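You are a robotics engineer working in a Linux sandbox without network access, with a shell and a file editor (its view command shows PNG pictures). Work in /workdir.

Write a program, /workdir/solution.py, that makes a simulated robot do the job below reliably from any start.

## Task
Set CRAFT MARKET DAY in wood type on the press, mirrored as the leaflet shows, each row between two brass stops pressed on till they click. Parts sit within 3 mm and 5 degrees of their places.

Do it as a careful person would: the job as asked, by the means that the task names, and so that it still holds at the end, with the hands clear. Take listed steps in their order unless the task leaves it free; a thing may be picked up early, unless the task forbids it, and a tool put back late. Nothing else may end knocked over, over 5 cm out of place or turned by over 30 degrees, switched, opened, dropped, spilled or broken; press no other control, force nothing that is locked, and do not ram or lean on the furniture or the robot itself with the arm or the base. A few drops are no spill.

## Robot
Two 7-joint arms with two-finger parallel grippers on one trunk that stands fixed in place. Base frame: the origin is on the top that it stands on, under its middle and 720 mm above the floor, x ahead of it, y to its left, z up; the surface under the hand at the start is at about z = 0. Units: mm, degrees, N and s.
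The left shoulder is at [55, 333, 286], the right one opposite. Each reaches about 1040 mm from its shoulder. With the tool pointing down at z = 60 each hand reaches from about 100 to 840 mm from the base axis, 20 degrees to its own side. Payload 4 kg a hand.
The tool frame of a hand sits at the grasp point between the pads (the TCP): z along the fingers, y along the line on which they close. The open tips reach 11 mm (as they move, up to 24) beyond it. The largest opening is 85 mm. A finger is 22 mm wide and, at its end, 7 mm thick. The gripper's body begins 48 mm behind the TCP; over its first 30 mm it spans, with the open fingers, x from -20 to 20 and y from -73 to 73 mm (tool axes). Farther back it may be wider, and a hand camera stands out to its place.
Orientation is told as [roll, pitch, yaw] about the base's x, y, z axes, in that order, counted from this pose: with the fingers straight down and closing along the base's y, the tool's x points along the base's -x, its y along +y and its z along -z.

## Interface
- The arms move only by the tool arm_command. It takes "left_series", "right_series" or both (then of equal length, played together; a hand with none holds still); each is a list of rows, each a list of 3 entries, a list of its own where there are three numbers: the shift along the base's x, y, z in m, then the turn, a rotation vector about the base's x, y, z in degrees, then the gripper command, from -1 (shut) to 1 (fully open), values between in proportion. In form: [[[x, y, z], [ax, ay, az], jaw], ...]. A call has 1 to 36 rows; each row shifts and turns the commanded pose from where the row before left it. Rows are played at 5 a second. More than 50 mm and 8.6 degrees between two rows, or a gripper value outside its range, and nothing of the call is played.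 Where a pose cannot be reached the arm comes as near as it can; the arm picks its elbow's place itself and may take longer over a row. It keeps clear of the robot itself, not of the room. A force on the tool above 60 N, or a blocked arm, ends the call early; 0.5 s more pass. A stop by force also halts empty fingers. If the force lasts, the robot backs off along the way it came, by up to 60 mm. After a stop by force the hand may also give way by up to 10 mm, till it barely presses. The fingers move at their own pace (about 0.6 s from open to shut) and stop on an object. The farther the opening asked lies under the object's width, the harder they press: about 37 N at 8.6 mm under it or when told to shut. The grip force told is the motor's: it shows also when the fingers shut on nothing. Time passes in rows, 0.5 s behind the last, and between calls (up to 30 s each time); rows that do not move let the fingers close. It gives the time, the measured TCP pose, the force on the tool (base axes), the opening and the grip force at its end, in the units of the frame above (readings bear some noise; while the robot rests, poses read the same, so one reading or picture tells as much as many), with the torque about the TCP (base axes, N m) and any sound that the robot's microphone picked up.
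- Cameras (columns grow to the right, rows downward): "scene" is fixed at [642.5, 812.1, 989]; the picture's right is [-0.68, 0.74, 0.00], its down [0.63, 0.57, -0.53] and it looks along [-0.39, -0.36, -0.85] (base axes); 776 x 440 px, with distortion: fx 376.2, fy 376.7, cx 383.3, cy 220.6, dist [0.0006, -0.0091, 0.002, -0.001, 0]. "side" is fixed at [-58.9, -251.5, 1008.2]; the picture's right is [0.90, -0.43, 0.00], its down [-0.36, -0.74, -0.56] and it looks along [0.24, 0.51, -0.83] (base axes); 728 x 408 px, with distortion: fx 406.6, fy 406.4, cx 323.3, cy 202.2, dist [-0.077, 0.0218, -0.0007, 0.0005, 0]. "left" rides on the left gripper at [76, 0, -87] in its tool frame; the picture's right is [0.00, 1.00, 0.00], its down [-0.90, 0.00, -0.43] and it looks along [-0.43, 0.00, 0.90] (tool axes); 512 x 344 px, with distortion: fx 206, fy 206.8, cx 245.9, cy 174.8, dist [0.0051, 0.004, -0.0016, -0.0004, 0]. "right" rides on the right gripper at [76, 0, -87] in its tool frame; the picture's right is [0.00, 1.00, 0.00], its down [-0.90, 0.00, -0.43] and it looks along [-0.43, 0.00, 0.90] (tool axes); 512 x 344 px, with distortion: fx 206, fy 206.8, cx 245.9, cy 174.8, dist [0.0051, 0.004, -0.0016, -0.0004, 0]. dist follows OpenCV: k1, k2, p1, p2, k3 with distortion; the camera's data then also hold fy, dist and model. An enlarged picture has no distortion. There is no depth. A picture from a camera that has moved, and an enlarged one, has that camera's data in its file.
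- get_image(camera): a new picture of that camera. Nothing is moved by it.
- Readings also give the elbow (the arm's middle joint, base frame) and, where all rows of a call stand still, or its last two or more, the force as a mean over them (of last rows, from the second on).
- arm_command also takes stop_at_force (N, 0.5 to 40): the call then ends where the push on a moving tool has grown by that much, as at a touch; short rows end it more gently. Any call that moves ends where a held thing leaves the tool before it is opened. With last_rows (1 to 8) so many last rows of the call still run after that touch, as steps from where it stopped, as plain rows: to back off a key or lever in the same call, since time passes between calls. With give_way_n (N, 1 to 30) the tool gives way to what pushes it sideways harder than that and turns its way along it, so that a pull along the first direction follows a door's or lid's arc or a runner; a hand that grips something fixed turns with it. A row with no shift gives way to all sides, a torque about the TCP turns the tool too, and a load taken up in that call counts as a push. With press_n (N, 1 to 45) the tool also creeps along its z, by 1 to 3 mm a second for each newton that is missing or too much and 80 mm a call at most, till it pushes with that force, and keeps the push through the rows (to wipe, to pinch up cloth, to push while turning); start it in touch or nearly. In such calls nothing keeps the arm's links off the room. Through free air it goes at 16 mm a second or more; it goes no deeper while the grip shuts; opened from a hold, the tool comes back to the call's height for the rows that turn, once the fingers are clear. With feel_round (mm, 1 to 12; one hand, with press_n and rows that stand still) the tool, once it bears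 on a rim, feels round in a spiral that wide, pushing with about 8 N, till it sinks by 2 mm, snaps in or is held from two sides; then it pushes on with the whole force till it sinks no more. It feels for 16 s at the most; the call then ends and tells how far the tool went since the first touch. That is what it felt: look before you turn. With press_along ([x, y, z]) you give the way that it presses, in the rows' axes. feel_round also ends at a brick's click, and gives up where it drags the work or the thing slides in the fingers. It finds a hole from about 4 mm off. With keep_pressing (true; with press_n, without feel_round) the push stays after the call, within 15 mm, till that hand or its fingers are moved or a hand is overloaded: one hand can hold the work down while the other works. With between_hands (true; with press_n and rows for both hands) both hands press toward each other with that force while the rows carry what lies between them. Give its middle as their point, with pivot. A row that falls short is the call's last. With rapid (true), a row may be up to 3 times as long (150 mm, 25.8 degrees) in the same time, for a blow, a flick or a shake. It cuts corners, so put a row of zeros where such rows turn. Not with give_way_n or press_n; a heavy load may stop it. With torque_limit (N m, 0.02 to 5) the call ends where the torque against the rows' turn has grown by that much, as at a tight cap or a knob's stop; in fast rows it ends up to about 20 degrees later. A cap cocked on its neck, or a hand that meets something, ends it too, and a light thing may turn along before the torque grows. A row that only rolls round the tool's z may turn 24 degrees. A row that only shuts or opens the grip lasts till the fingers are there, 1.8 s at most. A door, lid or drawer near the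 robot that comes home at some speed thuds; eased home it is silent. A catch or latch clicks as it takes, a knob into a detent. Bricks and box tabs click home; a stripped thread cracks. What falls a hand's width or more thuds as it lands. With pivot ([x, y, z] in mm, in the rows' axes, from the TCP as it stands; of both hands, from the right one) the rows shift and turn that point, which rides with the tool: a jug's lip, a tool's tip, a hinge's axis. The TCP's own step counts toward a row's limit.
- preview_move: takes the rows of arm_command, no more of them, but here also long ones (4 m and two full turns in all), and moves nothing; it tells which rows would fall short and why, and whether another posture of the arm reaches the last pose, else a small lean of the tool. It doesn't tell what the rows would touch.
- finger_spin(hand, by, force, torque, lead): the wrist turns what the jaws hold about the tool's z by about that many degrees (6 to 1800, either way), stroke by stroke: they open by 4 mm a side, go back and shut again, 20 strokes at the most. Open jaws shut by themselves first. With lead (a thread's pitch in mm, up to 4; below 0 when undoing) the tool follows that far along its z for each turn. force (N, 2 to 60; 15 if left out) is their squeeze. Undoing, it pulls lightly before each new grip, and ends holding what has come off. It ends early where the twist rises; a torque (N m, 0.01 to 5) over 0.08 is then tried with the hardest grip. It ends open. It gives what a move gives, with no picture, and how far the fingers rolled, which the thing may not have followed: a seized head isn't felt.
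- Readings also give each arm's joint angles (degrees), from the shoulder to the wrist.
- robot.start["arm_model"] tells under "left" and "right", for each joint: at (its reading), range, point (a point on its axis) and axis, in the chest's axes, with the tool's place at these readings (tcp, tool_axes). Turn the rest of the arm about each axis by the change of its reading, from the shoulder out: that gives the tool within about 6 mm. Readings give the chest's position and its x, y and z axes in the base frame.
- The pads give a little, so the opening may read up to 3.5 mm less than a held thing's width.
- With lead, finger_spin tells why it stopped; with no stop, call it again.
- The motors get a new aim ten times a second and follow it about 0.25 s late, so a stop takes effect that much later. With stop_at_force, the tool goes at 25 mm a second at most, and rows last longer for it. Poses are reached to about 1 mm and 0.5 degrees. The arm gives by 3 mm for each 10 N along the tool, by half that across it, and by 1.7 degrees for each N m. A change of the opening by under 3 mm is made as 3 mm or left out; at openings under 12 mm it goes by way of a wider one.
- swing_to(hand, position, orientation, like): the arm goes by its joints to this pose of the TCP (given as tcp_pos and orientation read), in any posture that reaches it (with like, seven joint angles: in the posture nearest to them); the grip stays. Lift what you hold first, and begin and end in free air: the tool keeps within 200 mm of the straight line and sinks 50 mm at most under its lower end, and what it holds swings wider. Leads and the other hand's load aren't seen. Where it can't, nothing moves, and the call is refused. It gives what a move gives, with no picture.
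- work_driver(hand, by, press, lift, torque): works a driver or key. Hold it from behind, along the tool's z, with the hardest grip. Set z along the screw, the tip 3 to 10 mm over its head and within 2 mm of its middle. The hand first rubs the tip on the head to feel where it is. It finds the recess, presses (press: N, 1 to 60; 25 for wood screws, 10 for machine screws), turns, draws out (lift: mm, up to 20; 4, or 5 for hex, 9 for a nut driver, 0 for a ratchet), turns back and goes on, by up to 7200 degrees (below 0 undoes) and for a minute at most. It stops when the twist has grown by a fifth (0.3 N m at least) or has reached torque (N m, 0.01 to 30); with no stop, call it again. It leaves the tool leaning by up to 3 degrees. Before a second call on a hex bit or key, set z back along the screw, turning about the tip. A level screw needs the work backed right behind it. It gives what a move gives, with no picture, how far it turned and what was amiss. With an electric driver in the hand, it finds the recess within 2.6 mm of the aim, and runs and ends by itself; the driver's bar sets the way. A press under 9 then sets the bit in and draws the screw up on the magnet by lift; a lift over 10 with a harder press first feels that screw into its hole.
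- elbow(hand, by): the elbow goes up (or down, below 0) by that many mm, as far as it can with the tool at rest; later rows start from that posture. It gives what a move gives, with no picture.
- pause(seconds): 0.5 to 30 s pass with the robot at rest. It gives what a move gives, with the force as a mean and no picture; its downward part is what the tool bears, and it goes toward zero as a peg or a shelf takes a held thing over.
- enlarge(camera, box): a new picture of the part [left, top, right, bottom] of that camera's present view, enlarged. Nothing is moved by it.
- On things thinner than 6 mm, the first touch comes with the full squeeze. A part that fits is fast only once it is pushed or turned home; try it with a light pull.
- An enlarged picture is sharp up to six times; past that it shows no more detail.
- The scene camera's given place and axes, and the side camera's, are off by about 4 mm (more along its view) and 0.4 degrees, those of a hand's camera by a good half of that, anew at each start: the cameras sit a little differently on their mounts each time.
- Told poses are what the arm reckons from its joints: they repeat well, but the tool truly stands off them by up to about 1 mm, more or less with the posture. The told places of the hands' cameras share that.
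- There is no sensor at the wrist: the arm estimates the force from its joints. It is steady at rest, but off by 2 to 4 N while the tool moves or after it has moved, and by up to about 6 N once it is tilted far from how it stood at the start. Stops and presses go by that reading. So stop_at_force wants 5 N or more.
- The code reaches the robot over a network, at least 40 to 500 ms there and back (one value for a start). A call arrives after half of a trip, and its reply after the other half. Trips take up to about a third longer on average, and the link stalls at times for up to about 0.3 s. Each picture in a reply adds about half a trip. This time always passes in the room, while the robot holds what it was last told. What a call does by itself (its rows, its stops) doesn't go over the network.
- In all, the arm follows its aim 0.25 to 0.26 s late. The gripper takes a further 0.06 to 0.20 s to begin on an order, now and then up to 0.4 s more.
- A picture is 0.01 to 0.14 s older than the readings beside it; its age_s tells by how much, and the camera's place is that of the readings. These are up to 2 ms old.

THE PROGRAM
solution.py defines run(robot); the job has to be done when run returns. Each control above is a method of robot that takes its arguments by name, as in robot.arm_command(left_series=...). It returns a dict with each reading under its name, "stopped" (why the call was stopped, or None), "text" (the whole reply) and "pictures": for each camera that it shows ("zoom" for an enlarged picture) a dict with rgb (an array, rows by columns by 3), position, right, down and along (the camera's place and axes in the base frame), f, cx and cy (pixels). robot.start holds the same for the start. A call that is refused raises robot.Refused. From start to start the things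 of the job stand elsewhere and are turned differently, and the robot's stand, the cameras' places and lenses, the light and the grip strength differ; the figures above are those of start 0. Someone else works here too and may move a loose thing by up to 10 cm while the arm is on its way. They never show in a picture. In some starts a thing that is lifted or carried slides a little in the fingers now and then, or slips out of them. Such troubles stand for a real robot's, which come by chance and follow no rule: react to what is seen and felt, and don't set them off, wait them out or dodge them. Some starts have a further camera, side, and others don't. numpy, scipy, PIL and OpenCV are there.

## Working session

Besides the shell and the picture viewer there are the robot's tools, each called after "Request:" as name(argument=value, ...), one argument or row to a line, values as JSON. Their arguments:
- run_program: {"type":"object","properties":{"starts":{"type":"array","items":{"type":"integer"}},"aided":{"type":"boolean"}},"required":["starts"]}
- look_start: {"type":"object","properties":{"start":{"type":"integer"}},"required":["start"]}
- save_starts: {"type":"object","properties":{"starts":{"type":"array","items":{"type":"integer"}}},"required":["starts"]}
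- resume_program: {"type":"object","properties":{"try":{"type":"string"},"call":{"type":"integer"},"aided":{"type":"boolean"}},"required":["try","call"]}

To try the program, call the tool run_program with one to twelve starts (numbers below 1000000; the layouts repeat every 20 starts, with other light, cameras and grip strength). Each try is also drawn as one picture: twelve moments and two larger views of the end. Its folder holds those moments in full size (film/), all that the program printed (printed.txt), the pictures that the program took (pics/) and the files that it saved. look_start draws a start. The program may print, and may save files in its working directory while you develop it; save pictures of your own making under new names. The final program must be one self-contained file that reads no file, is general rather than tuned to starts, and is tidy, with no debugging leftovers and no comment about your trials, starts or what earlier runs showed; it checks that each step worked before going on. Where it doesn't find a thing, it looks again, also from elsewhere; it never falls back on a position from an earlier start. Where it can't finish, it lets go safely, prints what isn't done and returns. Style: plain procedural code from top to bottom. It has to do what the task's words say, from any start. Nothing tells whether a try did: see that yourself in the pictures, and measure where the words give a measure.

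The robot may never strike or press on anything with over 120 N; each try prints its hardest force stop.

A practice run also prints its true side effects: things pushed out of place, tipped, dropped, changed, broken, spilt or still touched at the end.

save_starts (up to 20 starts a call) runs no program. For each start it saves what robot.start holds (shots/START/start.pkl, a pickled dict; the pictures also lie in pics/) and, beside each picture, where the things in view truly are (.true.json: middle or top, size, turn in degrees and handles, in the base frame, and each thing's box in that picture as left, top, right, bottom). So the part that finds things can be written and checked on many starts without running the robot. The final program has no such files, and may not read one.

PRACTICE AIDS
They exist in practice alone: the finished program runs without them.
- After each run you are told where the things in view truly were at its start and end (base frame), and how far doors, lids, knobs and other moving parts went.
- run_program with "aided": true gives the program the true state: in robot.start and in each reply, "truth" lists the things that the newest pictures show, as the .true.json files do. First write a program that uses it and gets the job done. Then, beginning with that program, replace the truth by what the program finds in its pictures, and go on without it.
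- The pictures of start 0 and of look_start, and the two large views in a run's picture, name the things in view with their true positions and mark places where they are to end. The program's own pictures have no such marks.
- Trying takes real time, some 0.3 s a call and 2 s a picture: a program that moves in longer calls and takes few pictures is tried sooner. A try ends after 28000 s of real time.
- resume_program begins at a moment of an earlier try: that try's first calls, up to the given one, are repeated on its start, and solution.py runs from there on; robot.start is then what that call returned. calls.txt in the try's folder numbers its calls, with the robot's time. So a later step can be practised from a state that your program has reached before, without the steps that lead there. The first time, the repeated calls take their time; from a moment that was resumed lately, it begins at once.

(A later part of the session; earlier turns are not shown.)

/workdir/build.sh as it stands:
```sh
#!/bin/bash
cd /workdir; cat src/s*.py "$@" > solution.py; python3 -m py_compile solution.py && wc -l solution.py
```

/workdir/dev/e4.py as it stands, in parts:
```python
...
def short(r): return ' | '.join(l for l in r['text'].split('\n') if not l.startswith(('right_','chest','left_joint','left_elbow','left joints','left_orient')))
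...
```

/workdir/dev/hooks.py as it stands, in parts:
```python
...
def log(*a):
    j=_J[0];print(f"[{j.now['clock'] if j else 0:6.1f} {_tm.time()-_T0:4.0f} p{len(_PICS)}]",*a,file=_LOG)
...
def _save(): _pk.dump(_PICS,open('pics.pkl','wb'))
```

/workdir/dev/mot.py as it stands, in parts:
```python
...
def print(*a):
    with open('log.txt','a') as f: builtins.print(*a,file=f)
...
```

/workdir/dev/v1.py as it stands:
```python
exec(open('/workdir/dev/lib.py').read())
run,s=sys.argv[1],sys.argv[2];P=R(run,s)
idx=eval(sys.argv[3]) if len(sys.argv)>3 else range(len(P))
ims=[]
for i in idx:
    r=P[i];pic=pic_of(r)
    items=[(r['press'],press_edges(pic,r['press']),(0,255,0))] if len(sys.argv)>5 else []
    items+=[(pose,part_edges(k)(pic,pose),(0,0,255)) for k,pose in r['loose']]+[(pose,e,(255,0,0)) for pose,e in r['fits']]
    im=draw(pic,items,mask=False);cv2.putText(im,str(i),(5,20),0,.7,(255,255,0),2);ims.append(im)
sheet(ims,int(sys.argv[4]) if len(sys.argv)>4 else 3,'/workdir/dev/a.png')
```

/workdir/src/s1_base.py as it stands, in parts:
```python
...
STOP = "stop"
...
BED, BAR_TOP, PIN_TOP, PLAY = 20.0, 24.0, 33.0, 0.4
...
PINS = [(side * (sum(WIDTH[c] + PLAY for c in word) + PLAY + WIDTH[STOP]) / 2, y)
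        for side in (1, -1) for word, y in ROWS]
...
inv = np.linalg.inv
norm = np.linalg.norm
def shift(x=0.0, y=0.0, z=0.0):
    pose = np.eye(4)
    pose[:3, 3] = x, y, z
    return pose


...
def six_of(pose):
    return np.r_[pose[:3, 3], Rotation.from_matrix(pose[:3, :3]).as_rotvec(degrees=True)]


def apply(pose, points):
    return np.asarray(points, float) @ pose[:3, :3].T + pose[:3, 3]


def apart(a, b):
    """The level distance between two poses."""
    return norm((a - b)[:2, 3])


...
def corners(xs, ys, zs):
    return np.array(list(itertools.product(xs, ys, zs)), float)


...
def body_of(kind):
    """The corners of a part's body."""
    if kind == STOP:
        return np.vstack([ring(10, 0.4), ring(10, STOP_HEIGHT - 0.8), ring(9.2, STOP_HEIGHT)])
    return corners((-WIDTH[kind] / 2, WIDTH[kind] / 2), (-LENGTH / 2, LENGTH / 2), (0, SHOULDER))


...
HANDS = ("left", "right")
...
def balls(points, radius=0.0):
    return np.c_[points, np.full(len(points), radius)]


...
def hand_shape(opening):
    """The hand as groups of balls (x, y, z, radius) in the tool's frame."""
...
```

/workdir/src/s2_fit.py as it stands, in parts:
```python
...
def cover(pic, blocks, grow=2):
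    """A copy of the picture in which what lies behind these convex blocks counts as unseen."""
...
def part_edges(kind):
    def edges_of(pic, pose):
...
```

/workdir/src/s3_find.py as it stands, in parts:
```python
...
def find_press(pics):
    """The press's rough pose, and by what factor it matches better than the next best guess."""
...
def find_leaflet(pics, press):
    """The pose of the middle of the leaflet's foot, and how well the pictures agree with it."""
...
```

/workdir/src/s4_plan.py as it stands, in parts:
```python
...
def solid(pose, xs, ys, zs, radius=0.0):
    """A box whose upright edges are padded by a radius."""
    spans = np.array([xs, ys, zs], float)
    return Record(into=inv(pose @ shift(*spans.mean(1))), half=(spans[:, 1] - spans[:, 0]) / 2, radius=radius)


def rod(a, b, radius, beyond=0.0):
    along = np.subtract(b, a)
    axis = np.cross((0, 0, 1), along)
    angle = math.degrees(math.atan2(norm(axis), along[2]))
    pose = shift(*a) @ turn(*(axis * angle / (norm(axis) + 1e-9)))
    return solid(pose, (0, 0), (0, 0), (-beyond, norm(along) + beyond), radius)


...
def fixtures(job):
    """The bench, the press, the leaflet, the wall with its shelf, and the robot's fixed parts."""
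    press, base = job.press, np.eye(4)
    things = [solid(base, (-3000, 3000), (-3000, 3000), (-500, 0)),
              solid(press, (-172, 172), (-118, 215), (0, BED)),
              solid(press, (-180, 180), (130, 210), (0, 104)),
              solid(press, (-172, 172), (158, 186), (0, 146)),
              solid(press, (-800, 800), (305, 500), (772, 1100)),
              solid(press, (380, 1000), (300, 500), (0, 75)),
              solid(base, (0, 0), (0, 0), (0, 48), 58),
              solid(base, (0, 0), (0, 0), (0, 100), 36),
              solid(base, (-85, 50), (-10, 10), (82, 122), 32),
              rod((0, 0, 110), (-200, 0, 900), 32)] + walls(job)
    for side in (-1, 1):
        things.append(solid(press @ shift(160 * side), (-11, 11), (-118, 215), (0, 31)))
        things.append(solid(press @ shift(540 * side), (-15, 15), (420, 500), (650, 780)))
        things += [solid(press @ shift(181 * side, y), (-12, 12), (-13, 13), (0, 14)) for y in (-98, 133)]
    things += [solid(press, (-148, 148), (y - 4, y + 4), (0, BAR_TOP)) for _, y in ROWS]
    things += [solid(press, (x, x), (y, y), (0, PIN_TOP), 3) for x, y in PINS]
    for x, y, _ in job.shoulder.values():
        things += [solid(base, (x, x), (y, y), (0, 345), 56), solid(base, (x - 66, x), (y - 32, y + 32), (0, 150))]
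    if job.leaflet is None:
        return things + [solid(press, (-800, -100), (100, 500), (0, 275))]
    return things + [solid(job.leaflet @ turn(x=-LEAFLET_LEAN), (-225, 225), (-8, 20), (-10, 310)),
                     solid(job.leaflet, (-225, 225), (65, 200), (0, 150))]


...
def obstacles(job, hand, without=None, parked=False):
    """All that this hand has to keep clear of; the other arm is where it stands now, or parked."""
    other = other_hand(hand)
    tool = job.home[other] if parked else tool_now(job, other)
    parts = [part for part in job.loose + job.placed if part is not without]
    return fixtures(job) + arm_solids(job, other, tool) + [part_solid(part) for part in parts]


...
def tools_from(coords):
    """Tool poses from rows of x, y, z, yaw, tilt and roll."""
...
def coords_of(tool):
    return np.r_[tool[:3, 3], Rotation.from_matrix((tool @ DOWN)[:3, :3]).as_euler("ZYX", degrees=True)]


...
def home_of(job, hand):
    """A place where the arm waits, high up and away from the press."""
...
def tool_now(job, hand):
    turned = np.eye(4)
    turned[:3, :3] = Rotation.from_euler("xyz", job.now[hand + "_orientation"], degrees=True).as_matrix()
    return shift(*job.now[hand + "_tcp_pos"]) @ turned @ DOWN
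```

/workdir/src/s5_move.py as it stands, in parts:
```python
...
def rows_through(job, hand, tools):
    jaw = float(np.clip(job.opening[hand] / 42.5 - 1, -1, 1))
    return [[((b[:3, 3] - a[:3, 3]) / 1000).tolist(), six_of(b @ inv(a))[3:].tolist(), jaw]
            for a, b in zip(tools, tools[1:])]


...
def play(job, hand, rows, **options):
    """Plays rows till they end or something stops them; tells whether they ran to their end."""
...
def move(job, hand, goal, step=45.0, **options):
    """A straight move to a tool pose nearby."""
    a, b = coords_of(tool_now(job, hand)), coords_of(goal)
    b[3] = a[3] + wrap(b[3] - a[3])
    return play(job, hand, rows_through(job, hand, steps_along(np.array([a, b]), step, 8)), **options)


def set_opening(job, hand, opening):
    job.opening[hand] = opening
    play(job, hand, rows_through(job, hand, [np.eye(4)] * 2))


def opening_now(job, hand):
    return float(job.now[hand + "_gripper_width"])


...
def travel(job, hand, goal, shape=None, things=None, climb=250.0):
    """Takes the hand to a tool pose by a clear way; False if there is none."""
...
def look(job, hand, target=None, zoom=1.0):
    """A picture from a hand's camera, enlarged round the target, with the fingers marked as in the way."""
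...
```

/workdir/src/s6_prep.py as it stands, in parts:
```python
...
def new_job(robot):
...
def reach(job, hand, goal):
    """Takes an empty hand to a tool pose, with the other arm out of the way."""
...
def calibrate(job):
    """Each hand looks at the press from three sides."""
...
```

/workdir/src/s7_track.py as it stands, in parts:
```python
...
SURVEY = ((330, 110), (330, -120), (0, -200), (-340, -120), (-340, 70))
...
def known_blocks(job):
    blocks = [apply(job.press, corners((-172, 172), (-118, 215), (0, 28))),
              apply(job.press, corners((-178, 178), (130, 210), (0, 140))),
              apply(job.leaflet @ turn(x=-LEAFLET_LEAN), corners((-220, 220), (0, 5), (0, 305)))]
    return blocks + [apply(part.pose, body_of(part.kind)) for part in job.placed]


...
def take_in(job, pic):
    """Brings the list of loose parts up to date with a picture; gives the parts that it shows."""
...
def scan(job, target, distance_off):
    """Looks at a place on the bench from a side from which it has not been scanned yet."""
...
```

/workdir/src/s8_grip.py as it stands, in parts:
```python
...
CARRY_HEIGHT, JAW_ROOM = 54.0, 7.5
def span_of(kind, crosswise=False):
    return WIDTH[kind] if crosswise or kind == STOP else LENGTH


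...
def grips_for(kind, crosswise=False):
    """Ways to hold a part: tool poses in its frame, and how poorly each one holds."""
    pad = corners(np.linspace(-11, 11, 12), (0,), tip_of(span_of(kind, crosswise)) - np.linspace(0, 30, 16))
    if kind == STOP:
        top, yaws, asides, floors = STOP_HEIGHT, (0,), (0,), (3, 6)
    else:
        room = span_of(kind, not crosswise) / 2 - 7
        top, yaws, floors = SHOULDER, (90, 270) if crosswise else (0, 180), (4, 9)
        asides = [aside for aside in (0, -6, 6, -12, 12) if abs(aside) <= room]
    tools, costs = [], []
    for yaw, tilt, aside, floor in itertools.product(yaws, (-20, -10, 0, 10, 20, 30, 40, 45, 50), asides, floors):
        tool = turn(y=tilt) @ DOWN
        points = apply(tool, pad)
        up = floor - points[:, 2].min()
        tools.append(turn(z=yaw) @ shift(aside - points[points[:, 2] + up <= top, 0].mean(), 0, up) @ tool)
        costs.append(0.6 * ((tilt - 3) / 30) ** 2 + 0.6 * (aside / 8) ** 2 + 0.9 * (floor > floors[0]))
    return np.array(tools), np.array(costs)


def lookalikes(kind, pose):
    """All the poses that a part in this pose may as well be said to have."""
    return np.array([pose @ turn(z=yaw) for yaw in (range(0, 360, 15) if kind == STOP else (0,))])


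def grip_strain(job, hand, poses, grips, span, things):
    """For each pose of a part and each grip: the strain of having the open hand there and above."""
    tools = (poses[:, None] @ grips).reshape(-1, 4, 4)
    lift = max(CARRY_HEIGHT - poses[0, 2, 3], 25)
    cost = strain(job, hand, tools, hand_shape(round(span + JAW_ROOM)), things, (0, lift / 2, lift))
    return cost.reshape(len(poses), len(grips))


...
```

View /workdir/dev/a.png

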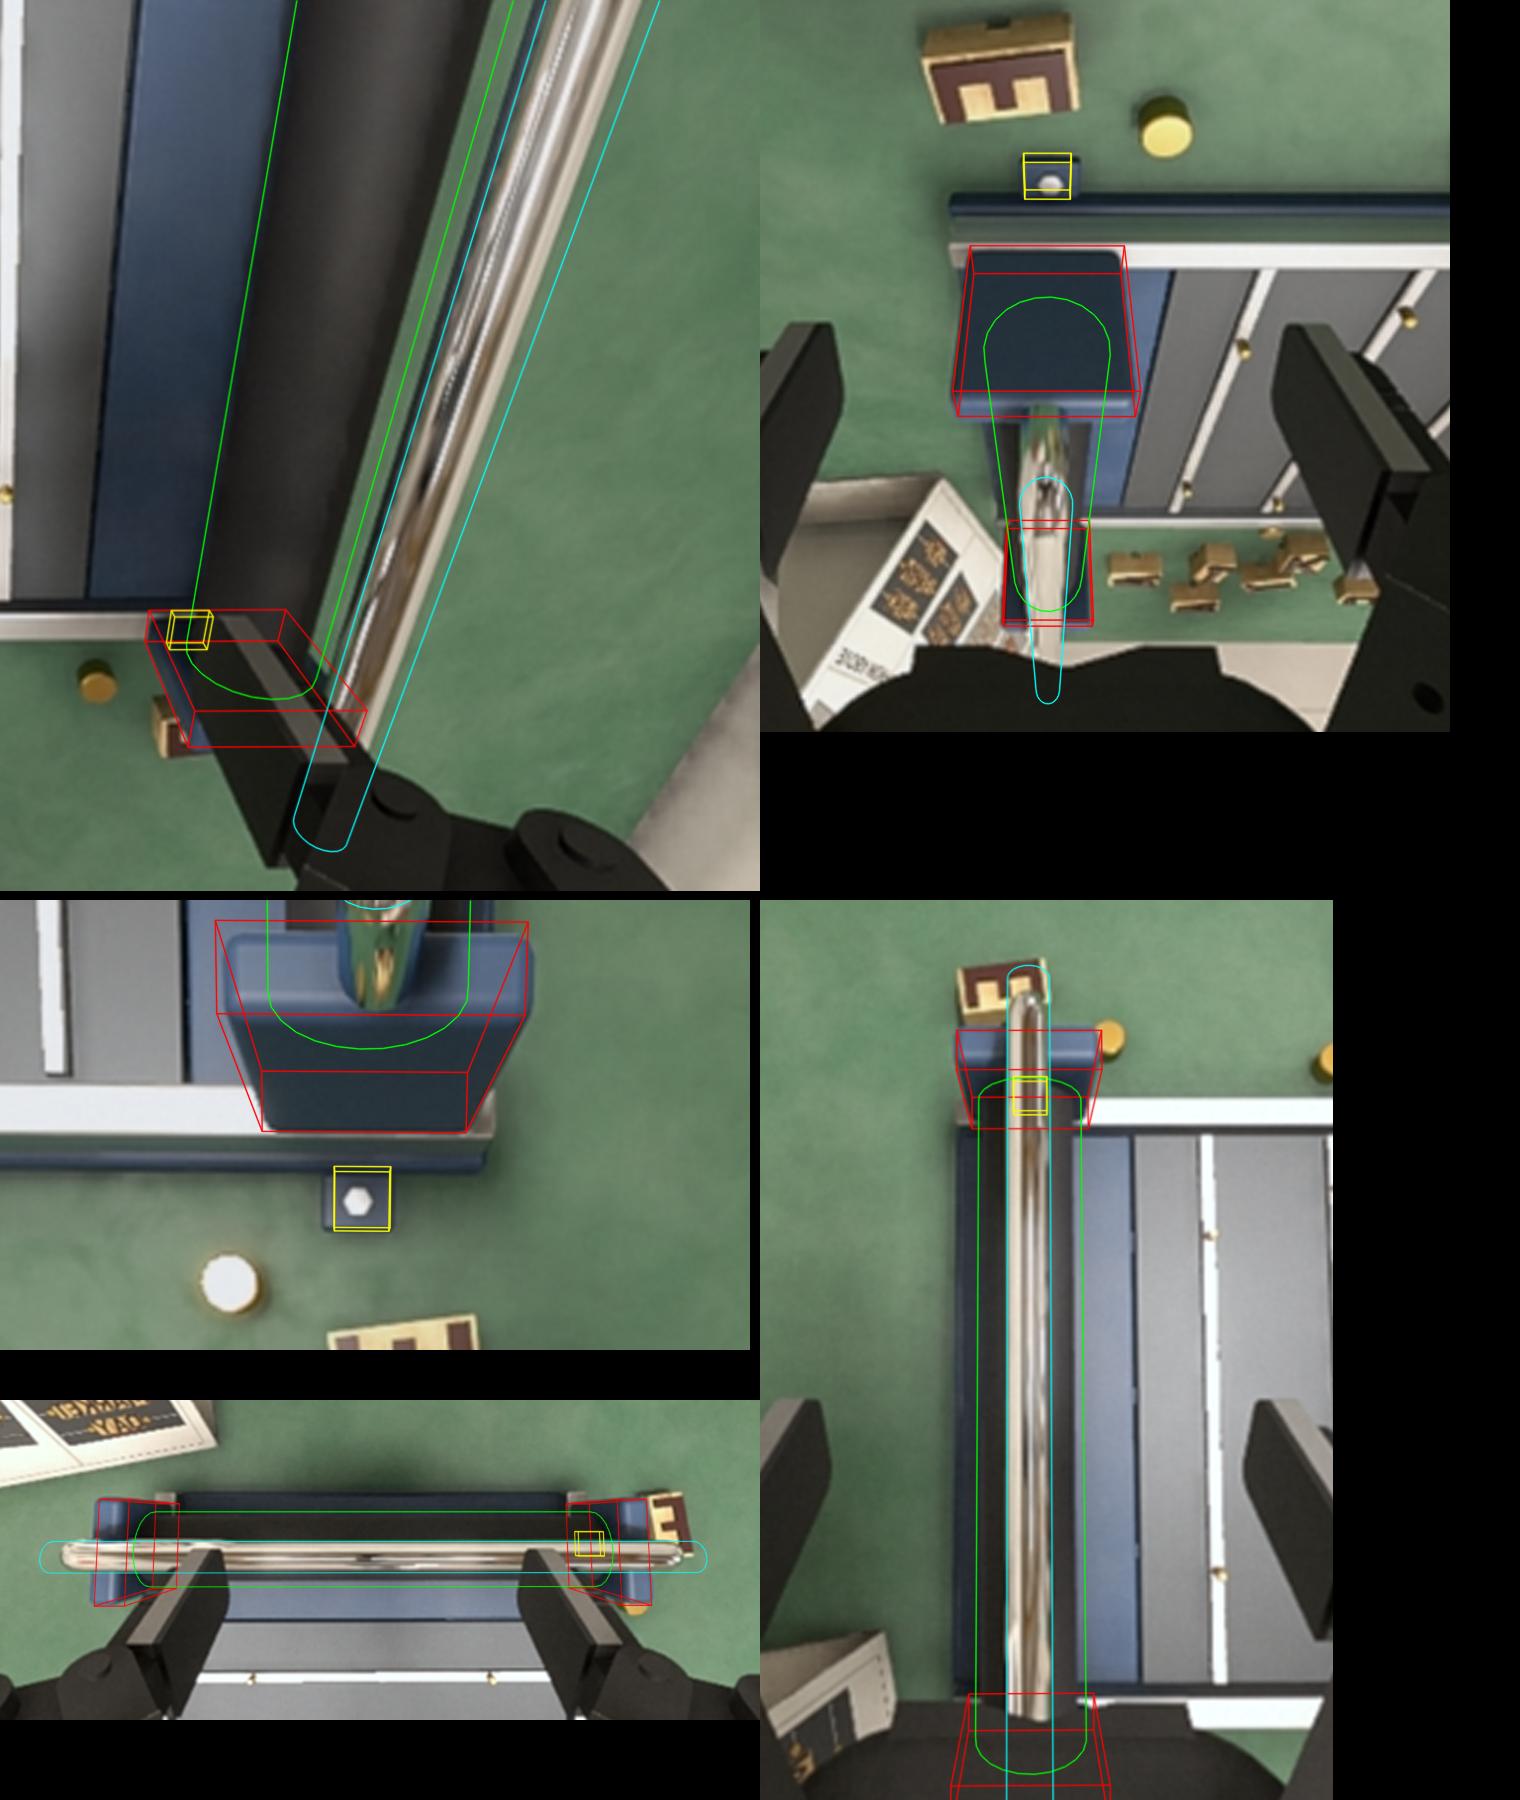

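```bash
cd /workdir && python3 - <<'E'
p='src/s4_plan.py';s=open(p).read()
s=s.replace('''              solid(press, (-180, 180), (130, 210), (0, 104)),
              solid(press, (-172, 172), (158, 186), (0, 146)),
''','''              rod(*apply(press, [(-150, 172, 66), (150, 172, 66)]), 24),
              solid(press, (-167, 167), (163, 181), (0, 144)),
''')
s=s.replace('''        things.append(solid(press @ shift(540''','''        things.append(solid(press @ shift(159 * side), (-11, 11), (140, 205), (0, 99)))
        things.append(solid(press @ shift(540''')
s=s.replace('for y in (-98, 133)]','for y in (-98, 170)]')
open(p,'w').write(s)
p='src/s8_grip.py';s=open(p).read()
s=s.replace("STOP_HEIGHT, (0,), (0,), (3, 6)","STOP_HEIGHT, (0,), (0, -4, 4), (3, 6)")
open(p,'w').write(s)
p='src/s7_track.py';s=open(p).read()
s=s.replace('''              apply(job.press, corners((-178, 178), (130, 210), (0, 140))),
''','''              apply(job.press, np.vstack([corners((-169, 169), (140, 205), (0, 99)), corners((-167, 167), (172,), (144,))])),
''')
open(p,'w').write(s)
E
python3 dev/g1.py 013 0 1 2 3 4 5 6 7 16 18
```

```text
0 7  s:r0.3/0 s:r0.3/0 s:r0.3/0 C:l0.0/0 R:l0.0/0 A:l0.0/0 F:l0.1/0 T:l0.0/0 M:r0.3/0 A:r0.8/0 R:r0.3/10 K:l0.5/20 E:r0.5/20 T:l0.1/10 D:r0.3/0 A:l1.9/40 Y:l2.2/30 s:l0.9/0 s:l1.0/0 s:l3.7/20
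1 6  s:l0.3/0 s:r0.3/0 s:r0.3/0 C:l0.1/10 R:r0.0/0 A:l0.2/20 F:l0.5/20 T:l0.3/-10 M:l0.7/-20 A:l0.9/30 R:r1.6/30 K:l1.9/40 E:r0.3/10 T:l1.5/-20 D:r0.8/20 A:NONE(1.3,0.8) Y:l6.1/50 s:l1.2/0 s:l3.4/20 s:l4.3/45
2 7  s:r0.2/0 s:r0.3/0 s:r0.3/0 C:l0.0/0 R:l0.0/0 A:l0.0/0 F:l0.1/0 T:l0.0/0 M:r1.1/-10 A:l0.8/20 R:r0.3/10 K:l0.7/-20 E:l0.5/10 T:l0.5/-10 D:r0.3/0 A:l1.9/40 Y:l1.3/30 s:l0.9/0 s:l1.0/0 s:r2.8/30
3 6  s:l0.3/0 s:r0.3/0 s:r0.4/0 C:l0.0/0 R:l0.0/0 A:l0.0/0 F:l0.1/0 T:l0.0/0 M:r0.5/-10 A:l0.8/20 R:r0.3/10 K:l0.7/-20 E:l0.5/10 T:l0.1/10 D:r0.3/0 A:l2.0/40 Y:NONE(0.1,0.3) s:l0.9/0 s:l1.0/0 s:r2.5/30
4 7  s:l0.3/0 s:r0.3/0 s:r0.4/0 C:l0.0/0 R:l0.0/0 A:l0.0/0 F:l0.1/0 T:l0.0/0 M:l0.7/-20 A:l1.0/-20 R:r0.3/10 K:l0.5/20 E:l0.5/10 T:l0.2/-10 D:r0.3/0 A:NONE(inf,0.3) Y:NONE(0.0,0.3) s:l0.9/0 s:l1.0/0 s:l3.8/45
5 6  s:r0.2/0 s:r0.3/0 s:r0.3/0 C:l0.0/10 R:r0.0/0 A:l0.2/20 F:l0.5/20 T:l0.3/-10 M:l0.7/-20 A:l0.9/30 R:r0.4/0 K:l1.8/40 E:r0.3/10 T:l1.3/30 D:r0.5/20 A:NONE(inf,0.8) Y:l6.5/50 s:l1.2/0 s:l3.4/20 s:l5.8/45
6 7  s:r0.3/0 s:r0.4/10 s:l0.5/20 C:r0.0/0 R:r0.0/0 A:r0.0/0 F:r0.1/0 T:r0.0/0 M:r0.4/-10 A:l0.5/20 R:r0.9/-20 K:l0.3/10 E:r0.6/20 T:l0.0/0 D:r1.2/30 A:l0.6/10 Y:l0.5/20 s:r0.9/0 s:r1.6/0 s:r3.8/45
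7 6  s:r0.3/0 s:r0.4/0 s:r1.1/30 C:l0.0/10 R:r0.0/0 A:l0.3/10 F:r0.3/10 T:l0.3/-10 M:r0.5/0 A:r1.0/-10 R:r1.0/-10 K:l2.8/40 E:r0.3/10 T:l1.6/-20 D:r0.5/20 A:l4.8/40 Y:NONE(0.1,6.0) s:l1.3/0 s:l3.4/20 s:l4.3/45
16 10  s:r0.3/0 s:l0.3/0 s:l0.3/0 C:l0.0/0 R:r0.1/10 A:r0.0/0 F:l0.4/10 T:l0.0/0 M:r1.3/30 A:r0.7/20 R:NONE(inf,0.3) K:r0.4/10 E:l0.3/10 T:r0.5/20 D:NONE(inf,0.3) A:r2.2/30 Y:l0.3/0 s:l0.9/0 s:r0.9/0 s:l1.0/0
18 9  s:r0.3/0 s:l0.3/0 s:r0.3/0 C:l0.2/20 R:l0.4/20 A:l0.0/0 F:NONE(inf,0.1) T:l0.0/0 M:r0.3/0 A:r0.3/0 R:r1.5/30 K:l0.5/20 E:l0.4/-10 T:r0.8/30 D:l0.4/-10 A:r0.8/30 Y:l0.3/0 s:r0.9/0 s:l0.9/0 s:l1.0/0
```

```bash
cd /workdir && cat >> src/s8_grip.py <<'E'
def direct_plans(job, kind, goal):
    """Plans that take a loose part to its goal in one grip."""
    grips, poorness = grips_for(kind)
    plans = []
    for hand in HANDS:
        ends = lookalikes(kind, goal)
        end_costs = grip_strain(job, hand, ends, grips, span_of(kind), obstacles(job, hand, parked=True))
        for part in job.loose:
            if part.kind == kind:
                starts = lookalikes(kind, part.pose)
                costs = grip_strain(job, hand, starts, grips, span_of(kind), obstacles(job, hand, part, parked=True))
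                plans += [Record(hand=hand, part=part, span=span_of(kind), grip=grip, start=starts[costs[:, k].argmin()],
                                 end=ends[end_costs[:, k].argmin()], cost=costs[:, k].min() + end_costs[:, k].min() + poorness[k])
                          for k, grip in enumerate(grips)]
    return sorted((plan for plan in plans if np.isfinite(plan.cost)), key=lambda plan: plan.cost)


E
cat > src/s9_hand.py <<'E'
# ---------------------------------------------------------------- handling a part

def raised(pose):
    """A part's pose at the height at which it is carried."""
    return shift(z=max(CARRY_HEIGHT - pose[2, 3], 25)) @ pose


def settle(job, hand, goal, tolerance=0.3):
    """Moves to a tool pose nearby and makes up for what the arm falls short."""
    move(job, hand, goal)
    for _ in range(2):
        if norm(six_of(inv(goal) @ tool_now(job, hand))) > tolerance:
            move(job, hand, goal)


def is_holding(job, plan):
    return -4 < opening_now(job, plan.hand) - plan.span < 2


def pick_up(job, plan):
    """Looks at the part from above, grips it and lifts it; False if it is not as planned."""
    hand, part = plan.hand, plan.part
    set_opening(job, hand, plan.span + JAW_ROOM)
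    if not reach(job, hand, raised(plan.start) @ plan.grip):
        return False
    pic = look(job, hand, part.pose[:3, 3], 1.5)
    seen = [other for other in take_in(job, pic) if other.kind == part.kind and apart(other.pose, part.pose) < 8]
    if not seen:
        return False
    plan.start = seen[0].pose @ inv(part.pose) @ plan.start
    plan.part = min(job.loose, key=lambda other: apart(other.pose, plan.start))
    tool = pic.to_arm @ plan.start @ plan.grip
    move(job, hand, shift(z=26) @ tool)
    if not move(job, hand, tool, 5, stop_at_force=8):
        move(job, hand, shift(z=35) @ tool_now(job, hand))
        return False
    set_opening(job, hand, 0)
    plan.in_hand = inv(tool_now(job, hand)) @ pic.to_arm @ plan.start
    plan.in_hand[1, 3] = 0
    job.loose = [other for other in job.loose if other is not plan.part]
    return is_holding(job, plan) and move(job, hand, pic.to_arm @ raised(plan.start) @ plan.grip) and is_holding(job, plan)


def carry(job, plan, pose):
    """Takes the held part to a pose, low over the bench if there is such a way."""
    shape = hand_shape(round(plan.span)) + (balls(apply(plan.in_hand, body_of(plan.part.kind))),)
    for climb in (0, 60, 250):
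        if travel(job, plan.hand, pose @ plan.grip, shape, climb=climb) or not is_holding(job, plan):
            return is_holding(job, plan)
    return False


def sight(job, plan, goal):
    """Finds the held part and the press in one picture; gives the tool pose that puts the part at its goal."""
    kind = plan.part.kind
    pic = look(job, plan.hand, (goal[:3, 3] + tool_now(job, plan.hand)[:3, 3]) / 2, 1.6)
    spread = (1.5, 1.5, 1, 1, 1, 0.01) if kind == STOP else (2, 1, 2, 0.5, 3, 0.5)
    search = [(0, 6, 1), (1, 2, 1), (2, 4, 1)] + ([] if kind == STOP else [(4, 4, 2)])
    pose, share = fit(pic, pic.tool @ plan.in_hand, part_edges(kind), spread, search)
    bodies = [apply(pose, body_of(kind))] + [apply(part.pose, body_of(part.kind)) for part in job.placed]
    press, press_share = fit(cover(pic, bodies, 5), job.press, press_edges, (1.5, 1.5, 1, 0.3, 0.3, 0.3))
    if share < 0.5 or press_share < 0.5:
        return None
    plan.in_hand = inv(pic.tool) @ pose
    return pic.to_arm @ press @ inv(job.press) @ goal @ inv(plan.in_hand)


E
cat >> dev/hooks.py <<'E'
_fit=fit;_FITLOG=[False]
def fit(pic,pose,edges_of,*a,**k):
    r=_fit(pic,pose,edges_of,*a,**k)
    if _FITLOG[0]:
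        log('   fit',six_of(inv(pose)@r[0]),round(r[1],2))
        if _PICS: _PICS[-1]['fits'].append((r[0],edges_of(pic,r[0])))
    return r
def _logged(name):
    f=globals()[name]
    def g(*a,**k):
        _FITLOG[0]=True
        try: return f(*a,**k)
        finally: _FITLOG[0]=False
    globals()[name]=g
_logged('sight')
def _state(job):
    st={k:v for k,v in vars(job).items() if k not in('robot','views','lens')};st['now']={k:v for k,v in job.now.items() if k not in('pictures','truth')};return st
E
cat > dev/x4.py <<'E'
def say(job,hand,tag,ref):
    n=job.now;d=(tool_now(job,hand)-ref)[:3,3]
    log(tag,d,n[hand+'_ft_force'],n[hand+'_gripper_width'],n['stopped'],'|',[l for l in n['text'].split('\n') if not l.startswith(('left_','right_','clock','chest'))])
def run(robot):
    try:
        job=new_job(robot)
        job.press,r=find_press(job.views);job.leaflet,q=find_leaflet(job.views,job.press)
        for hand in HANDS: job.home[hand]=home_of(job,hand)
        calibrate(job)
        for x,y in SURVEY[:2]: scan(job,apply(job.press,(x,y,20)),320)
        for k,(x,y) in enumerate(PINS[:3]):
            goal=job.press@shift(x,y,BAR_TOP)
            plan=direct_plans(job,STOP,goal)[0];hand=plan.hand
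            log('plan',hand,plan.cost,coords_of(plan.grip))
            ok=pick_up(job,plan);log('picked',ok,opening_now(job,hand),six_of(plan.in_hand@plan.grip))
            log('carry',carry(job,plan,raised(plan.end)))
            tool=sight(job,plan,plan.end)
            log('correction',six_of(inv(plan.end@plan.grip)@tool))
            if k==2: tool=shift(*(job.press[:3,0]*1.0))@tool
            settle(job,hand,shift(z=11)@tool);say(job,hand,'above',tool)
            look(job,hand,goal[:3,3],3)
            move(job,hand,shift(z=-6)@tool,1,stop_at_force=6);say(job,hand,'touch',tool)
            job.now=robot.pause(seconds=.5);say(job,hand,'pause',tool)
            look(job,hand,goal[:3,3],3)
            for f in (8,15,22,30,38,45):
                play(job,hand,rows_through(job,hand,[np.eye(4)]*8),press_n=f,press_along=[0,0,-1]);say(job,hand,f'press {f}',tool)
                if 'click' in job.now['text']: break
            look(job,hand,goal[:3,3],3)
            set_opening(job,hand,28);say(job,hand,'open',tool)
            look(job,hand,goal[:3,3],3)
            move(job,hand,shift(z=40)@tool)
            pic=look(job,hand,goal[:3,3],3)
            _FITLOG[0]=True;fit(pic,goal,part_edges(STOP),(1,1,5,1,1,.01),[(2,8,1)]);_FITLOG[0]=False
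            job.placed.append(Record(kind=STOP,pose=goal))
        for c in ((230,0,60,0,50,0),(230,0,45,180,-20,0),(200,40,70,180,-10,0)):
            if reach(job,'right',job.press@tools_from(c)[0]): look(job,'right',apply(job.press,(110,0,30)),2)
    except Exception: print(_tb.format_exc())
    _save()
E
./build.sh dev/hooks.py dev/x4.py
```

```text
1223 solution.py
```

Request:
run_program(
  starts=[0,22],
)

```text
start 0: the program ran to its end; ended at 182 s after 132 calls; force stops 0; side effects: none; picture: runs/015_start0/film.png
truly, at the start (base frame, mm): wooden letter c middle [113.0, 768.0, 12.0], turned -91.0 degrees; wooden letter r middle [326.0, -112.0, 12.0], turned 138.0 degrees; wooden letter a middle [372.0, 698.0, 12.0], turned -90.0 degrees; wooden letter f middle [232.0, -120.0, 12.0], turned -146.0 degrees; wooden letter t middle [231.0, 716.0, 12.0], turned -67.0 degrees; wooden letter m middle [186.0, -16.0, 12.0], turned -87.0 degrees; wooden letter a middle [293.0, 801.0, 12.0], turned -82.0 degrees; wooden letter r middle [303.0, -41.0, 12.0], turned -77.0 degrees; wooden letter k middle [215.0, 644.0, 12.0], turned 3.0 degrees; wooden letter e middle [477.0, 111.0, 12.0], turned -82.0 degrees; wooden letter t middle [297.0, 674.0, 12.0], turned 170.0 degrees; wooden letter d middle [225.0, 72.0, 12.0], turned -134.0 degrees; wooden letter a middle [77.0, 94.0, 12.0], turned -131.0 degrees; wooden letter y middle [124.0, 633.0, 12.0], turned 23.0 degrees; brass stop middle [141.0, 131.0, 7.0], turned -114.0 degrees; brass stop middle [281.0, 151.0, 7.0], turned -92.0 degrees
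truly, at the end (base frame, mm): wooden letter c middle [113.0, 768.0, 12.0], turned -91.0 degrees; wooden letter r middle [326.0, -112.0, 12.0], turned 138.0 degrees; wooden letter a middle [372.0, 698.0, 12.0], turned -90.0 degrees; wooden letter f middle [232.0, -120.0, 12.0], turned -146.0 degrees; wooden letter t middle [231.0, 716.0, 12.0], turned -67.0 degrees; wooden letter m middle [186.0, -16.0, 12.0], turned -87.0 degrees; wooden letter a middle [293.0, 801.0, 12.0], turned -82.0 degrees; wooden letter r middle [303.0, -41.0, 12.0], turned -77.0 degrees; wooden letter k middle [215.0, 644.0, 12.0], turned 3.0 degrees; wooden letter e middle [477.0, 111.0, 12.0], turned -82.0 degrees; wooden letter t middle [297.0, 674.0, 12.0], turned 170.0 degrees; wooden letter d middle [225.0, 72.0, 12.0], turned -134.0 degrees; wooden letter a middle [77.0, 94.0, 12.0], turned -131.0 degrees; wooden letter y middle [124.0, 633.0, 12.0], turned 23.0 degrees; brass stop middle [290.0, 233.0, 33.0], turned -148.0 degrees; brass stop middle [362.0, 260.0, 33.0], turned -110.0 degrees

start 22: the program ran to its end; ended at 222 s after 133 calls; force stops 0; side effects: none; picture: runs/015_start22/film.png
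truly, at the start (base frame, mm): wooden letter c middle [91.0, 731.0, 12.0], turned 137.0 degrees; wooden letter r middle [373.0, -133.0, 12.0], turned -91.0 degrees; wooden letter a middle [360.0, 608.0, 12.0], turned -83.0 degrees; wooden letter f middle [235.0, -93.0, 12.0], turned -119.0 degrees; wooden letter t middle [92.0, 614.0, 12.0], turned -70.0 degrees; wooden letter m middle [119.0, 52.0, 12.0], turned -90.0 degrees; wooden letter a middle [319.0, 799.0, 12.0], turned -103.0 degrees; wooden letter r middle [258.0, 1.0, 12.0], turned -25.0 degrees; wooden letter k middle [296.0, 715.0, 12.0], turned -125.0 degrees; wooden letter e middle [369.0, -9.0, 12.0], turned -58.0 degrees; wooden letter t middle [268.0, 635.0, 12.0], turned -90.0 degrees; wooden letter d middle [408.0, 117.0, 12.0], turned -70.0 degrees; wooden letter a middle [194.0, 76.0, 12.0], turned -107.0 degrees; wooden letter y middle [193.0, 624.0, 12.0], turned -57.0 degrees; brass stop middle [136.0, 146.0, 7.0], turned -147.0 degrees; brass stop middle [260.0, 117.0, 7.0], turned -83.0 degrees
truly, at the end (base frame, mm): wooden letter c middle [91.0, 731.0, 12.0], turned 137.0 degrees; wooden letter r middle [373.0, -133.0, 12.0], turned -91.0 degrees; wooden letter a middle [360.0, 608.0, 12.0], turned -83.0 degrees; wooden letter f middle [235.0, -93.0, 12.0], turned -119.0 degrees; wooden letter t middle [92.0, 614.0, 12.0], turned -70.0 degrees; wooden letter m middle [119.0, 52.0, 12.0], turned -90.0 degrees; wooden letter a middle [319.0, 799.0, 12.0], turned -103.0 degrees; wooden letter r middle [258.0, 1.0, 12.0], turned -25.0 degrees; wooden letter k middle [296.0, 715.0, 12.0], turned -125.0 degrees; wooden letter e middle [369.0, -9.0, 12.0], turned -58.0 degrees; wooden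 letter t middle [268.0, 635.0, 12.0], turned -90.0 degrees; wooden letter d middle [408.0, 117.0, 12.0], turned -70.0 degrees; wooden letter a middle [194.0, 76.0, 12.0], turned -107.0 degrees; wooden letter y middle [193.0, 624.0, 12.0], turned -57.0 degrees; brass stop middle [290.0, 233.0, 33.0], turned -169.0 degrees; brass stop middle [362.0, 260.0, 33.0], turned 33.0 degrees
```

```bash
cd /workdir && for s in 0 22; do sed -n '/plan/,$p' runs/015_start$s/log.txt | grep -v "elbow\|travel\| play" | cut -c1-330; done
```

```text
[  54.3   34 p8] plan right 0.270839698527317 [ 0.    0.   27.25  0.    0.    0.  ]
[  74.7   44 p9] picked True 20.1 [-0.84  0.   -0.04  0.   -0.44  0.1 ]
[  76.4   45 p9] carry True
[  76.4   46 p10]    fit [ 0.43  0.78 -0.38  0.08  0.17 -0.  ] 0.96
[  76.4   46 p10]    fit [ 1.45  0.5   0.13  0.1   0.1  -0.01] 0.8
[  76.4   46 p10] correction [ 0.18 -0.16 -0.25 -0.06  0.41 -0.06]
[  79.1   48 p10] above [-0.2  -0.19 11.5 ] [2.1, 1.2, -0.2] 20.1 None | ["right joints allow a turn about the tool's z of: [220.0, -170.0]"]
[  82.2   50 p11] touch [0.2  0.01 1.5 ] [2.1, 0.5, 2.2] 20.1 stopped in row 12 (right hand): the force on the tool changed by as much as was asked; the commanded pose now lies on the row's line, as far along as the tool got | ["right joints allow a turn about the tool's z of: [220.0, -170.0]", "stopped in row 12 (right hand): t
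[  83.3   51 p11] pause [0.2  0.01 1.5 ] [2.3, 0.3, 2.3] 20.1 None | []
[  85.5   54 p12] press 8 [0.4  0.11 1.3 ] [1.5, -1.5, 8.6] 20.1 None | ["right joints allow a turn about the tool's z of: [220.0, -170.0]"]
[  87.5   55 p12] press 15 [0.6  0.21 1.2 ] [0.1, -4.1, 14.2] 20.1 None | ["right joints allow a turn about the tool's z of: [220.0, -170.0]"]
[  89.5   57 p12] press 22 [ 0.4   1.61 -3.3 ] [-0.3, -4.0, 19.6] 19.8 None | ["right joints allow a turn about the tool's z of: [220.0, -170.0]"]
[  91.5   59 p12] press 30 [ 0.6   2.41 -6.7 ] [-2.8, -7.8, 29.9] 19.8 None | ["right joints allow a turn about the tool's z of: [220.0, -170.0]"]
[  93.5   61 p12] press 38 [ 0.7   2.51 -6.7 ] [-4.6, -11.2, 37.5] 19.8 None | ["right joints allow a turn about the tool's z of: [220.0, -170.0]"]
[  95.5   63 p12] press 45 [ 0.7   2.51 -6.7 ] [-6.3, -15.1, 46.1] 19.8 None | ["right joints allow a turn about the tool's z of: [220.0, -170.0]"]
[  97.7   65 p13] open [ 0.6   2.41 -6.7 ] [1.7, 0.8, 1.8] 28.5 None | ["right joints allow a turn about the tool's z of: [220.0, -170.0]"]
[  98.8   66 p15]    fit [ 0.66  1.11  2.29 -0.07  0.57 -0.  ] 0.64
[  98.8   67 p15] plan right 0.2937523853035131 [ 0.    0.   27.25  0.    0.    0.  ]
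[ 108.8   73 p16] picked True 19.8 [ 0.28  0.08 -0.28  0.17 -0.34 -0.05]
[ 110.5   75 p16] carry True
[ 110.5   75 p17]    fit [-0.02  0.79 -0.25 -0.03  0.3   0.  ] 0.89
[ 110.5   75 p17]    fit [1.13 0.58 0.94 0.1  0.   0.02] 0.83
[ 110.5   75 p17] correction [-1.67 -0.44  0.4  -0.19 -0.1   0.04]
[ 113.2   77 p17] above [ 0.36 -0.52 11.34] [2.2, 0.5, -0.1] 19.8 None | ["right joints allow a turn about the tool's z of: [230.0, -180.0]"]
[ 116.8   81 p18] touch [0.56 0.08 2.04] [1.9, 2.7, 0.8] 19.8 stopped in row 14 (right hand): the force on the tool changed by as much as was asked; the commanded pose now lies on the row's line, as far along as the tool got | ["right joints allow a turn about the tool's z of: [230.0, -180.0]", "stopped in row 14 (right hand): t
[ 117.9   82 p18] pause [0.56 0.08 2.14] [1.7, 2.7, 0.3] 19.8 None | []
[ 120.1   84 p19] press 8 [0.76 0.48 1.94] [1.6, 0.8, 7.6] 19.8 None | ["right joints allow a turn about the tool's z of: [230.0, -180.0]"]
[ 122.1   86 p19] press 15 [0.86 0.58 1.84] [0.4, -2.4, 13.8] 19.8 None | ["right joints allow a turn about the tool's z of: [230.0, -180.0]"]
[ 124.1   88 p19] press 22 [ 0.66  2.38 -4.96] [-0.7, -1.3, 17.9] 19.8 None | ["right joints allow a turn about the tool's z of: [230.0, -180.0]"]
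[ 126.2   90 p19] press 30 [ 0.76  2.48 -6.36] [-1.8, -4.8, 30.0] 19.8 None | ["right joints allow a turn about the tool's z of: [230.0, -180.0]"]
[ 128.2   92 p19] press 38 [ 0.76  2.58 -6.36] [-2.8, -7.8, 37.7] 19.8 None | ["right joints allow a turn about the tool's z of: [230.0, -180.0]"]
[ 130.2   94 p19] press 45 [ 0.76  2.58 -6.36] [-4.1, -10.9, 44.9] 19.8 None | ["right joints allow a turn about the tool's z of: [230.0, -180.0]"]
[ 132.3   96 p20] open [ 0.46  2.38 -6.36] [1.6, 1.6, 0.8] 28.5 None | ["right joints allow a turn about the tool's z of: [230.0, -180.0]"]
[ 133.5   98 p22]    fit [ 1.12  0.93  2.15 -0.03  0.65  0.  ] 0.66
[ 133.5   98 p22] plan right 0.6093731507878305 [ 0.    0.   27.25  0.    0.    0.  ]
[ 141.7  104 p23] picked True 20.1 [ 0.12  0.06 -0.35  0.12 -0.18 -0.09]
[ 144.0  106 p23] carry True
[ 144.0  106 p24]    fit [ 0.52  0.74 -0.49 -0.05  0.38  0.  ] 0.81
[ 144.0  106 p24]    fit [ 1.97  1.15 -0.83 -0.2   0.23 -0.24] 0.75
[ 144.0  106 p24] correction [-0.95  0.58  1.13 -0.19  0.02  0.32]
[ 146.6  108 p24] above [-0.59 -0.71 10.97] [0.9, 0.8, 0.5] 20.1 None | ["right joints allow a turn about the tool's z of: [210.0, -190.0]"]
[ 150.2  111 p25] touch [-0.59  0.79  2.87] [0.8, 2.2, 2.1] 20.1 stopped in row 14 (right hand): the force on the tool changed by as much as was asked; the commanded pose now lies on the row's line, as far along as the tool got | ["right joints allow a turn about the tool's z of: [210.0, -190.0]", "stopped in row 14 (right hand)
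[ 151.4  113 p25] pause [-0.69  0.69  2.97] [0.9, 4.1, 0.8] 20.1 None | []
[ 153.6  115 p26] press 8 [-0.39  0.69  2.87] [0.5, 1.6, 6.9] 20.1 None | ["right joints allow a turn about the tool's z of: [220.0, -190.0]"]
[ 155.6  117 p26] press 15 [-0.29  1.19  2.67] [-0.3, -2.0, 14.3] 20.1 None | ["right joints allow a turn about the tool's z of: [220.0, -190.0]"]
[ 157.6  119 p26] press 22 [-0.29  2.29 -1.33] [-0.2, -2.1, 19.3] 19.8 None | ["right joints allow a turn about the tool's z of: [220.0, -190.0]"]
[ 159.6  121 p26] press 30 [-0.49  2.89 -5.33] [-1.4, -7.8, 30.1] 19.8 None | ["right joints allow a turn about the tool's z of: [220.0, -190.0]"]
[ 161.6  123 p26] press 38 [-0.39  2.89 -5.43] [-2.1, -11.1, 37.8] 19.8 None | ["right joints allow a turn about the tool's z of: [220.0, -190.0]"]
[ 163.6  125 p26] press 45 [-0.39  2.89 -5.43] [-2.7, -14.0, 44.0] 19.8 None | ["right joints allow a turn about the tool's z of: [220.0, -190.0]"]
[ 165.2  126 p27] open [-0.39  2.69 -5.43] [1.6, 0.9, 0.8] 28.5 None | ["right joints allow a turn about the tool's z of: [210.0, -190.0]"]
[ 166.4  128 p29]    fit [ 1.04  0.77  2.39 -0.08  0.72  0.  ] 0.62
[  62.5   39 p8] plan left 0.2787929174069939 [ 0.    0.   27.25  0.    0.    0.  ]
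[  77.9   47 p9] picked True 19.6 [-0.07 -0.07 -0.1  -0.15  0.05  0.4 ]
[  82.3   51 p9] carry True
[  82.3   52 p10]    fit [ 0.23  0.07 -0.11  0.07 -0.03  0.  ] 0.93
[  82.3   52 p10]    fit [ 1.3   0.19  0.32  0.03  0.02 -0.1 ] 0.77
[  82.3   52 p10] correction [ 0.12 -0.67 -0.29  0.13 -0.02 -0.42]
[  86.0   55 p10] above [ 0.37  0.25 10.56] [-0.2, -0.1, -0.4] 19.6 None | ["left joints allow a turn about the tool's z of: [350.0, -150.0]"]
[  89.9   58 p11] touch [ 0.47 -0.05  1.46] [0.1, -0.7, 1.3] 19.6 stopped in row 13 (left hand): the force on the tool changed by as much as was asked; the commanded pose now lies on the row's line, as far along as the tool got | ["left joints allow a turn about the tool's z of: [350.0, -140.0]", "stopped in row 13 (left hand): 
[  91.2   59 p11] pause [ 0.47 -0.15  1.46] [0.2, -0.7, 1.1] 19.6 None | []
[  94.0   62 p12] press 8 [ 0.47 -0.15  1.36] [-0.7, -0.5, 6.2] 19.6 None | ["left joints allow a turn about the tool's z of: [350.0, -140.0]"]
[  96.2   64 p12] press 15 [ 0.47 -0.15  1.26] [-2.2, -0.1, 14.3] 19.6 None | ["left joints allow a turn about the tool's z of: [350.0, -140.0]"]
[  98.5   66 p12] press 22 [ 0.77 -0.35 -2.54] [-2.9, 0.2, 19.8] 19.6 None | ["left joints allow a turn about the tool's z of: [350.0, -140.0]"]
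[ 100.7   68 p12] press 30 [ 0.57 -0.65 -7.54] [-4.5, 0.5, 31.6] 19.6 None | ["left joints allow a turn about the tool's z of: [350.0, -140.0]"]
[ 102.9   70 p12] press 38 [ 0.57 -0.65 -7.54] [-5.3, 1.0, 38.3] 19.6 None | ["left joints allow a turn about the tool's z of: [350.0, -140.0]"]
[ 105.2   72 p12] press 45 [ 0.57 -0.65 -7.54] [-6.6, 1.3, 46.3] 19.6 None | ["left joints allow a turn about the tool's z of: [350.0, -140.0]"]
[ 108.4   75 p13] open [ 0.57 -0.65 -7.44] [0.0, 0.8, 0.6] 28.3 None | ["left joints allow a turn about the tool's z of: [350.0, -140.0]"]
[ 110.1   77 p15]    fit [ 1.41  0.66  2.11 -0.14  0.28 -0.  ] 0.85
[ 110.1   77 p15] plan right 0.2964536882281203 [ 0.    0.   27.25  0.    0.    0.  ]
[ 130.8   88 p16] picked True 20.0 [ 0.77  0.23 -0.08  0.47  0.09 -0.5 ]
[ 133.6   90 p16] carry True
[ 133.6   91 p17]    fit [ 0.3   0.87  0.15 -0.04  0.15 -0.  ] 0.85
[ 133.6   91 p17]    fit [ 0.97  0.01  0.74  0.09  0.05 -0.02] 0.74
[ 133.6   91 p17] correction [-0.82 -1.4   0.18 -0.72 -0.16  0.5 ]
[ 137.5   93 p17] above [-0.26 -0.63 11.83] [-0.4, -1.0, -0.7] 20.0 None | ["right joints allow a turn about the tool's z of: [230.0, -180.0]"]
[ 141.8   97 p18] touch [0.34 0.07 1.43] [-1.0, -1.2, -0.3] 20.0 stopped in row 15 (right hand): the force on the tool changed by as much as was asked; the commanded pose now lies on the row's line, as far along as the tool got | ["right joints allow a turn about the tool's z of: [230.0, -180.0]", "stopped in row 15 (right hand)
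[ 143.1   98 p18] pause [0.34 0.07 1.43] [-1.1, -0.9, -0.8] 20.0 None | []
[ 145.9  101 p19] press 8 [0.64 0.17 1.33] [-0.9, -3.9, 7.9] 20.0 None | ["right joints allow a turn about the tool's z of: [230.0, -180.0]"]
[ 148.1  103 p19] press 15 [0.64 0.27 0.93] [-2.0, -6.3, 14.3] 20.0 None | ["right joints allow a turn about the tool's z of: [230.0, -190.0]"]
[ 150.4  105 p19] press 22 [ 0.74  2.27 -5.87] [-2.7, -6.0, 17.3] 19.6 None | ["right joints allow a turn about the tool's z of: [230.0, -190.0]"]
[ 152.6  107 p19] press 30 [ 0.64  2.47 -6.77] [-3.5, -9.9, 29.8] 19.6 None | ["right joints allow a turn about the tool's z of: [230.0, -190.0]"]
[ 154.9  109 p19] press 38 [ 0.74  2.47 -6.77] [-4.4, -13.0, 37.4] 19.6 None | ["right joints allow a turn about the tool's z of: [230.0, -190.0]"]
[ 157.1  111 p19] press 45 [ 0.74  2.47 -6.87] [-5.3, -15.9, 44.2] 19.6 None | ["right joints allow a turn about the tool's z of: [230.0, -190.0]"]
[ 160.4  114 p20] open [ 2.04  2.77 -6.87] [-1.8, -0.9, 0.6] 28.3 None | ["right joints allow a turn about the tool's z of: [230.0, -180.0]"]
[ 162.1  116 p22]    fit [ 0.51  0.59  2.48 -0.08  0.4  -0.  ] 0.79
[ 162.1  117 p22] plan right 0.477918652625956 [ 0.    0.   27.25  0.    0.    0.  ]
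[ 172.6  122 p23] picked True 19.6 [ 0.52 -0.02  0.22 -0.04  0.2   0.01]
[ 174.8  124 p23] carry True
[ 174.8  125 p24]    fit [ 0.06  0.94 -0.28  0.05  0.05  0.  ] 0.8
[ 174.8  125 p24]    fit [ 1.61  0.99 -0.96 -0.14  0.2  -0.34] 0.69
[ 174.8  125 p24] correction [-1.41  0.13  1.55 -0.02 -0.15  0.27]
[ 178.6  128 p24] above [-0.56  0.23 10.39] [0.8, 0.3, 1.0] 19.6 None | ["right joints allow a turn about the tool's z of: [210.0, -190.0]"]
[ 181.7  130 p25] touch [-0.66  1.23  3.69] [-3.1, 2.7, 0.8] 19.6 stopped in row 8 (right hand): the force on the tool changed by as much as was asked; the commanded pose now lies on the row's line, as far along as the tool got | ["right joints allow a turn about the tool's z of: [210.0, -190.0]", "stopped in row 8 (right hand):
[ 183.0  132 p25] pause [-0.66  1.23  3.69] [-3.2, 2.5, 0.8] 19.6 None | []
[ 185.8  134 p26] press 8 [-0.56  1.23  3.59] [-3.5, 1.0, 6.8] 19.6 None | ["right joints allow a turn about the tool's z of: [210.0, -190.0]"]
[ 188.0  136 p26] press 15 [-0.56  1.33  3.49] [-4.0, -2.4, 14.3] 19.6 None | ["right joints allow a turn about the tool's z of: [220.0, -190.0]"]
[ 190.2  138 p26] press 22 [-0.26  2.63 -1.51] [-4.2, -4.6, 17.5] 19.6 None | ["right joints allow a turn about the tool's z of: [220.0, -190.0]"]
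[ 192.5  140 p26] press 30 [-0.76  3.63 -5.31] [-2.3, -8.2, 29.9] 19.6 None | ["right joints allow a turn about the tool's z of: [220.0, -190.0]"]
[ 194.7  143 p26] press 38 [-0.76  3.63 -5.31] [-3.1, -11.7, 37.6] 19.6 None | ["right joints allow a turn about the tool's z of: [220.0, -190.0]"]
[ 197.0  144 p26] press 45 [-0.76  3.63 -5.31] [-3.9, -14.9, 43.8] 19.6 None | ["right joints allow a turn about the tool's z of: [220.0, -190.0]"]
[ 199.7  147 p27] open [-0.66  3.33 -5.21] [0.4, -0.2, -0.2] 28.3 None | ["right joints allow a turn about the tool's z of: [210.0, -190.0]"]
[ 201.4  149 p29]    fit [ 0.61  0.43  2.44 -0.1   0.41 -0.  ] 0.68
```

```bash
cd /workdir && python3 dev/v1.py 015 0 "[8,9,10,12,14,16,23,28,29]" 3
```

```text
(no output)
```

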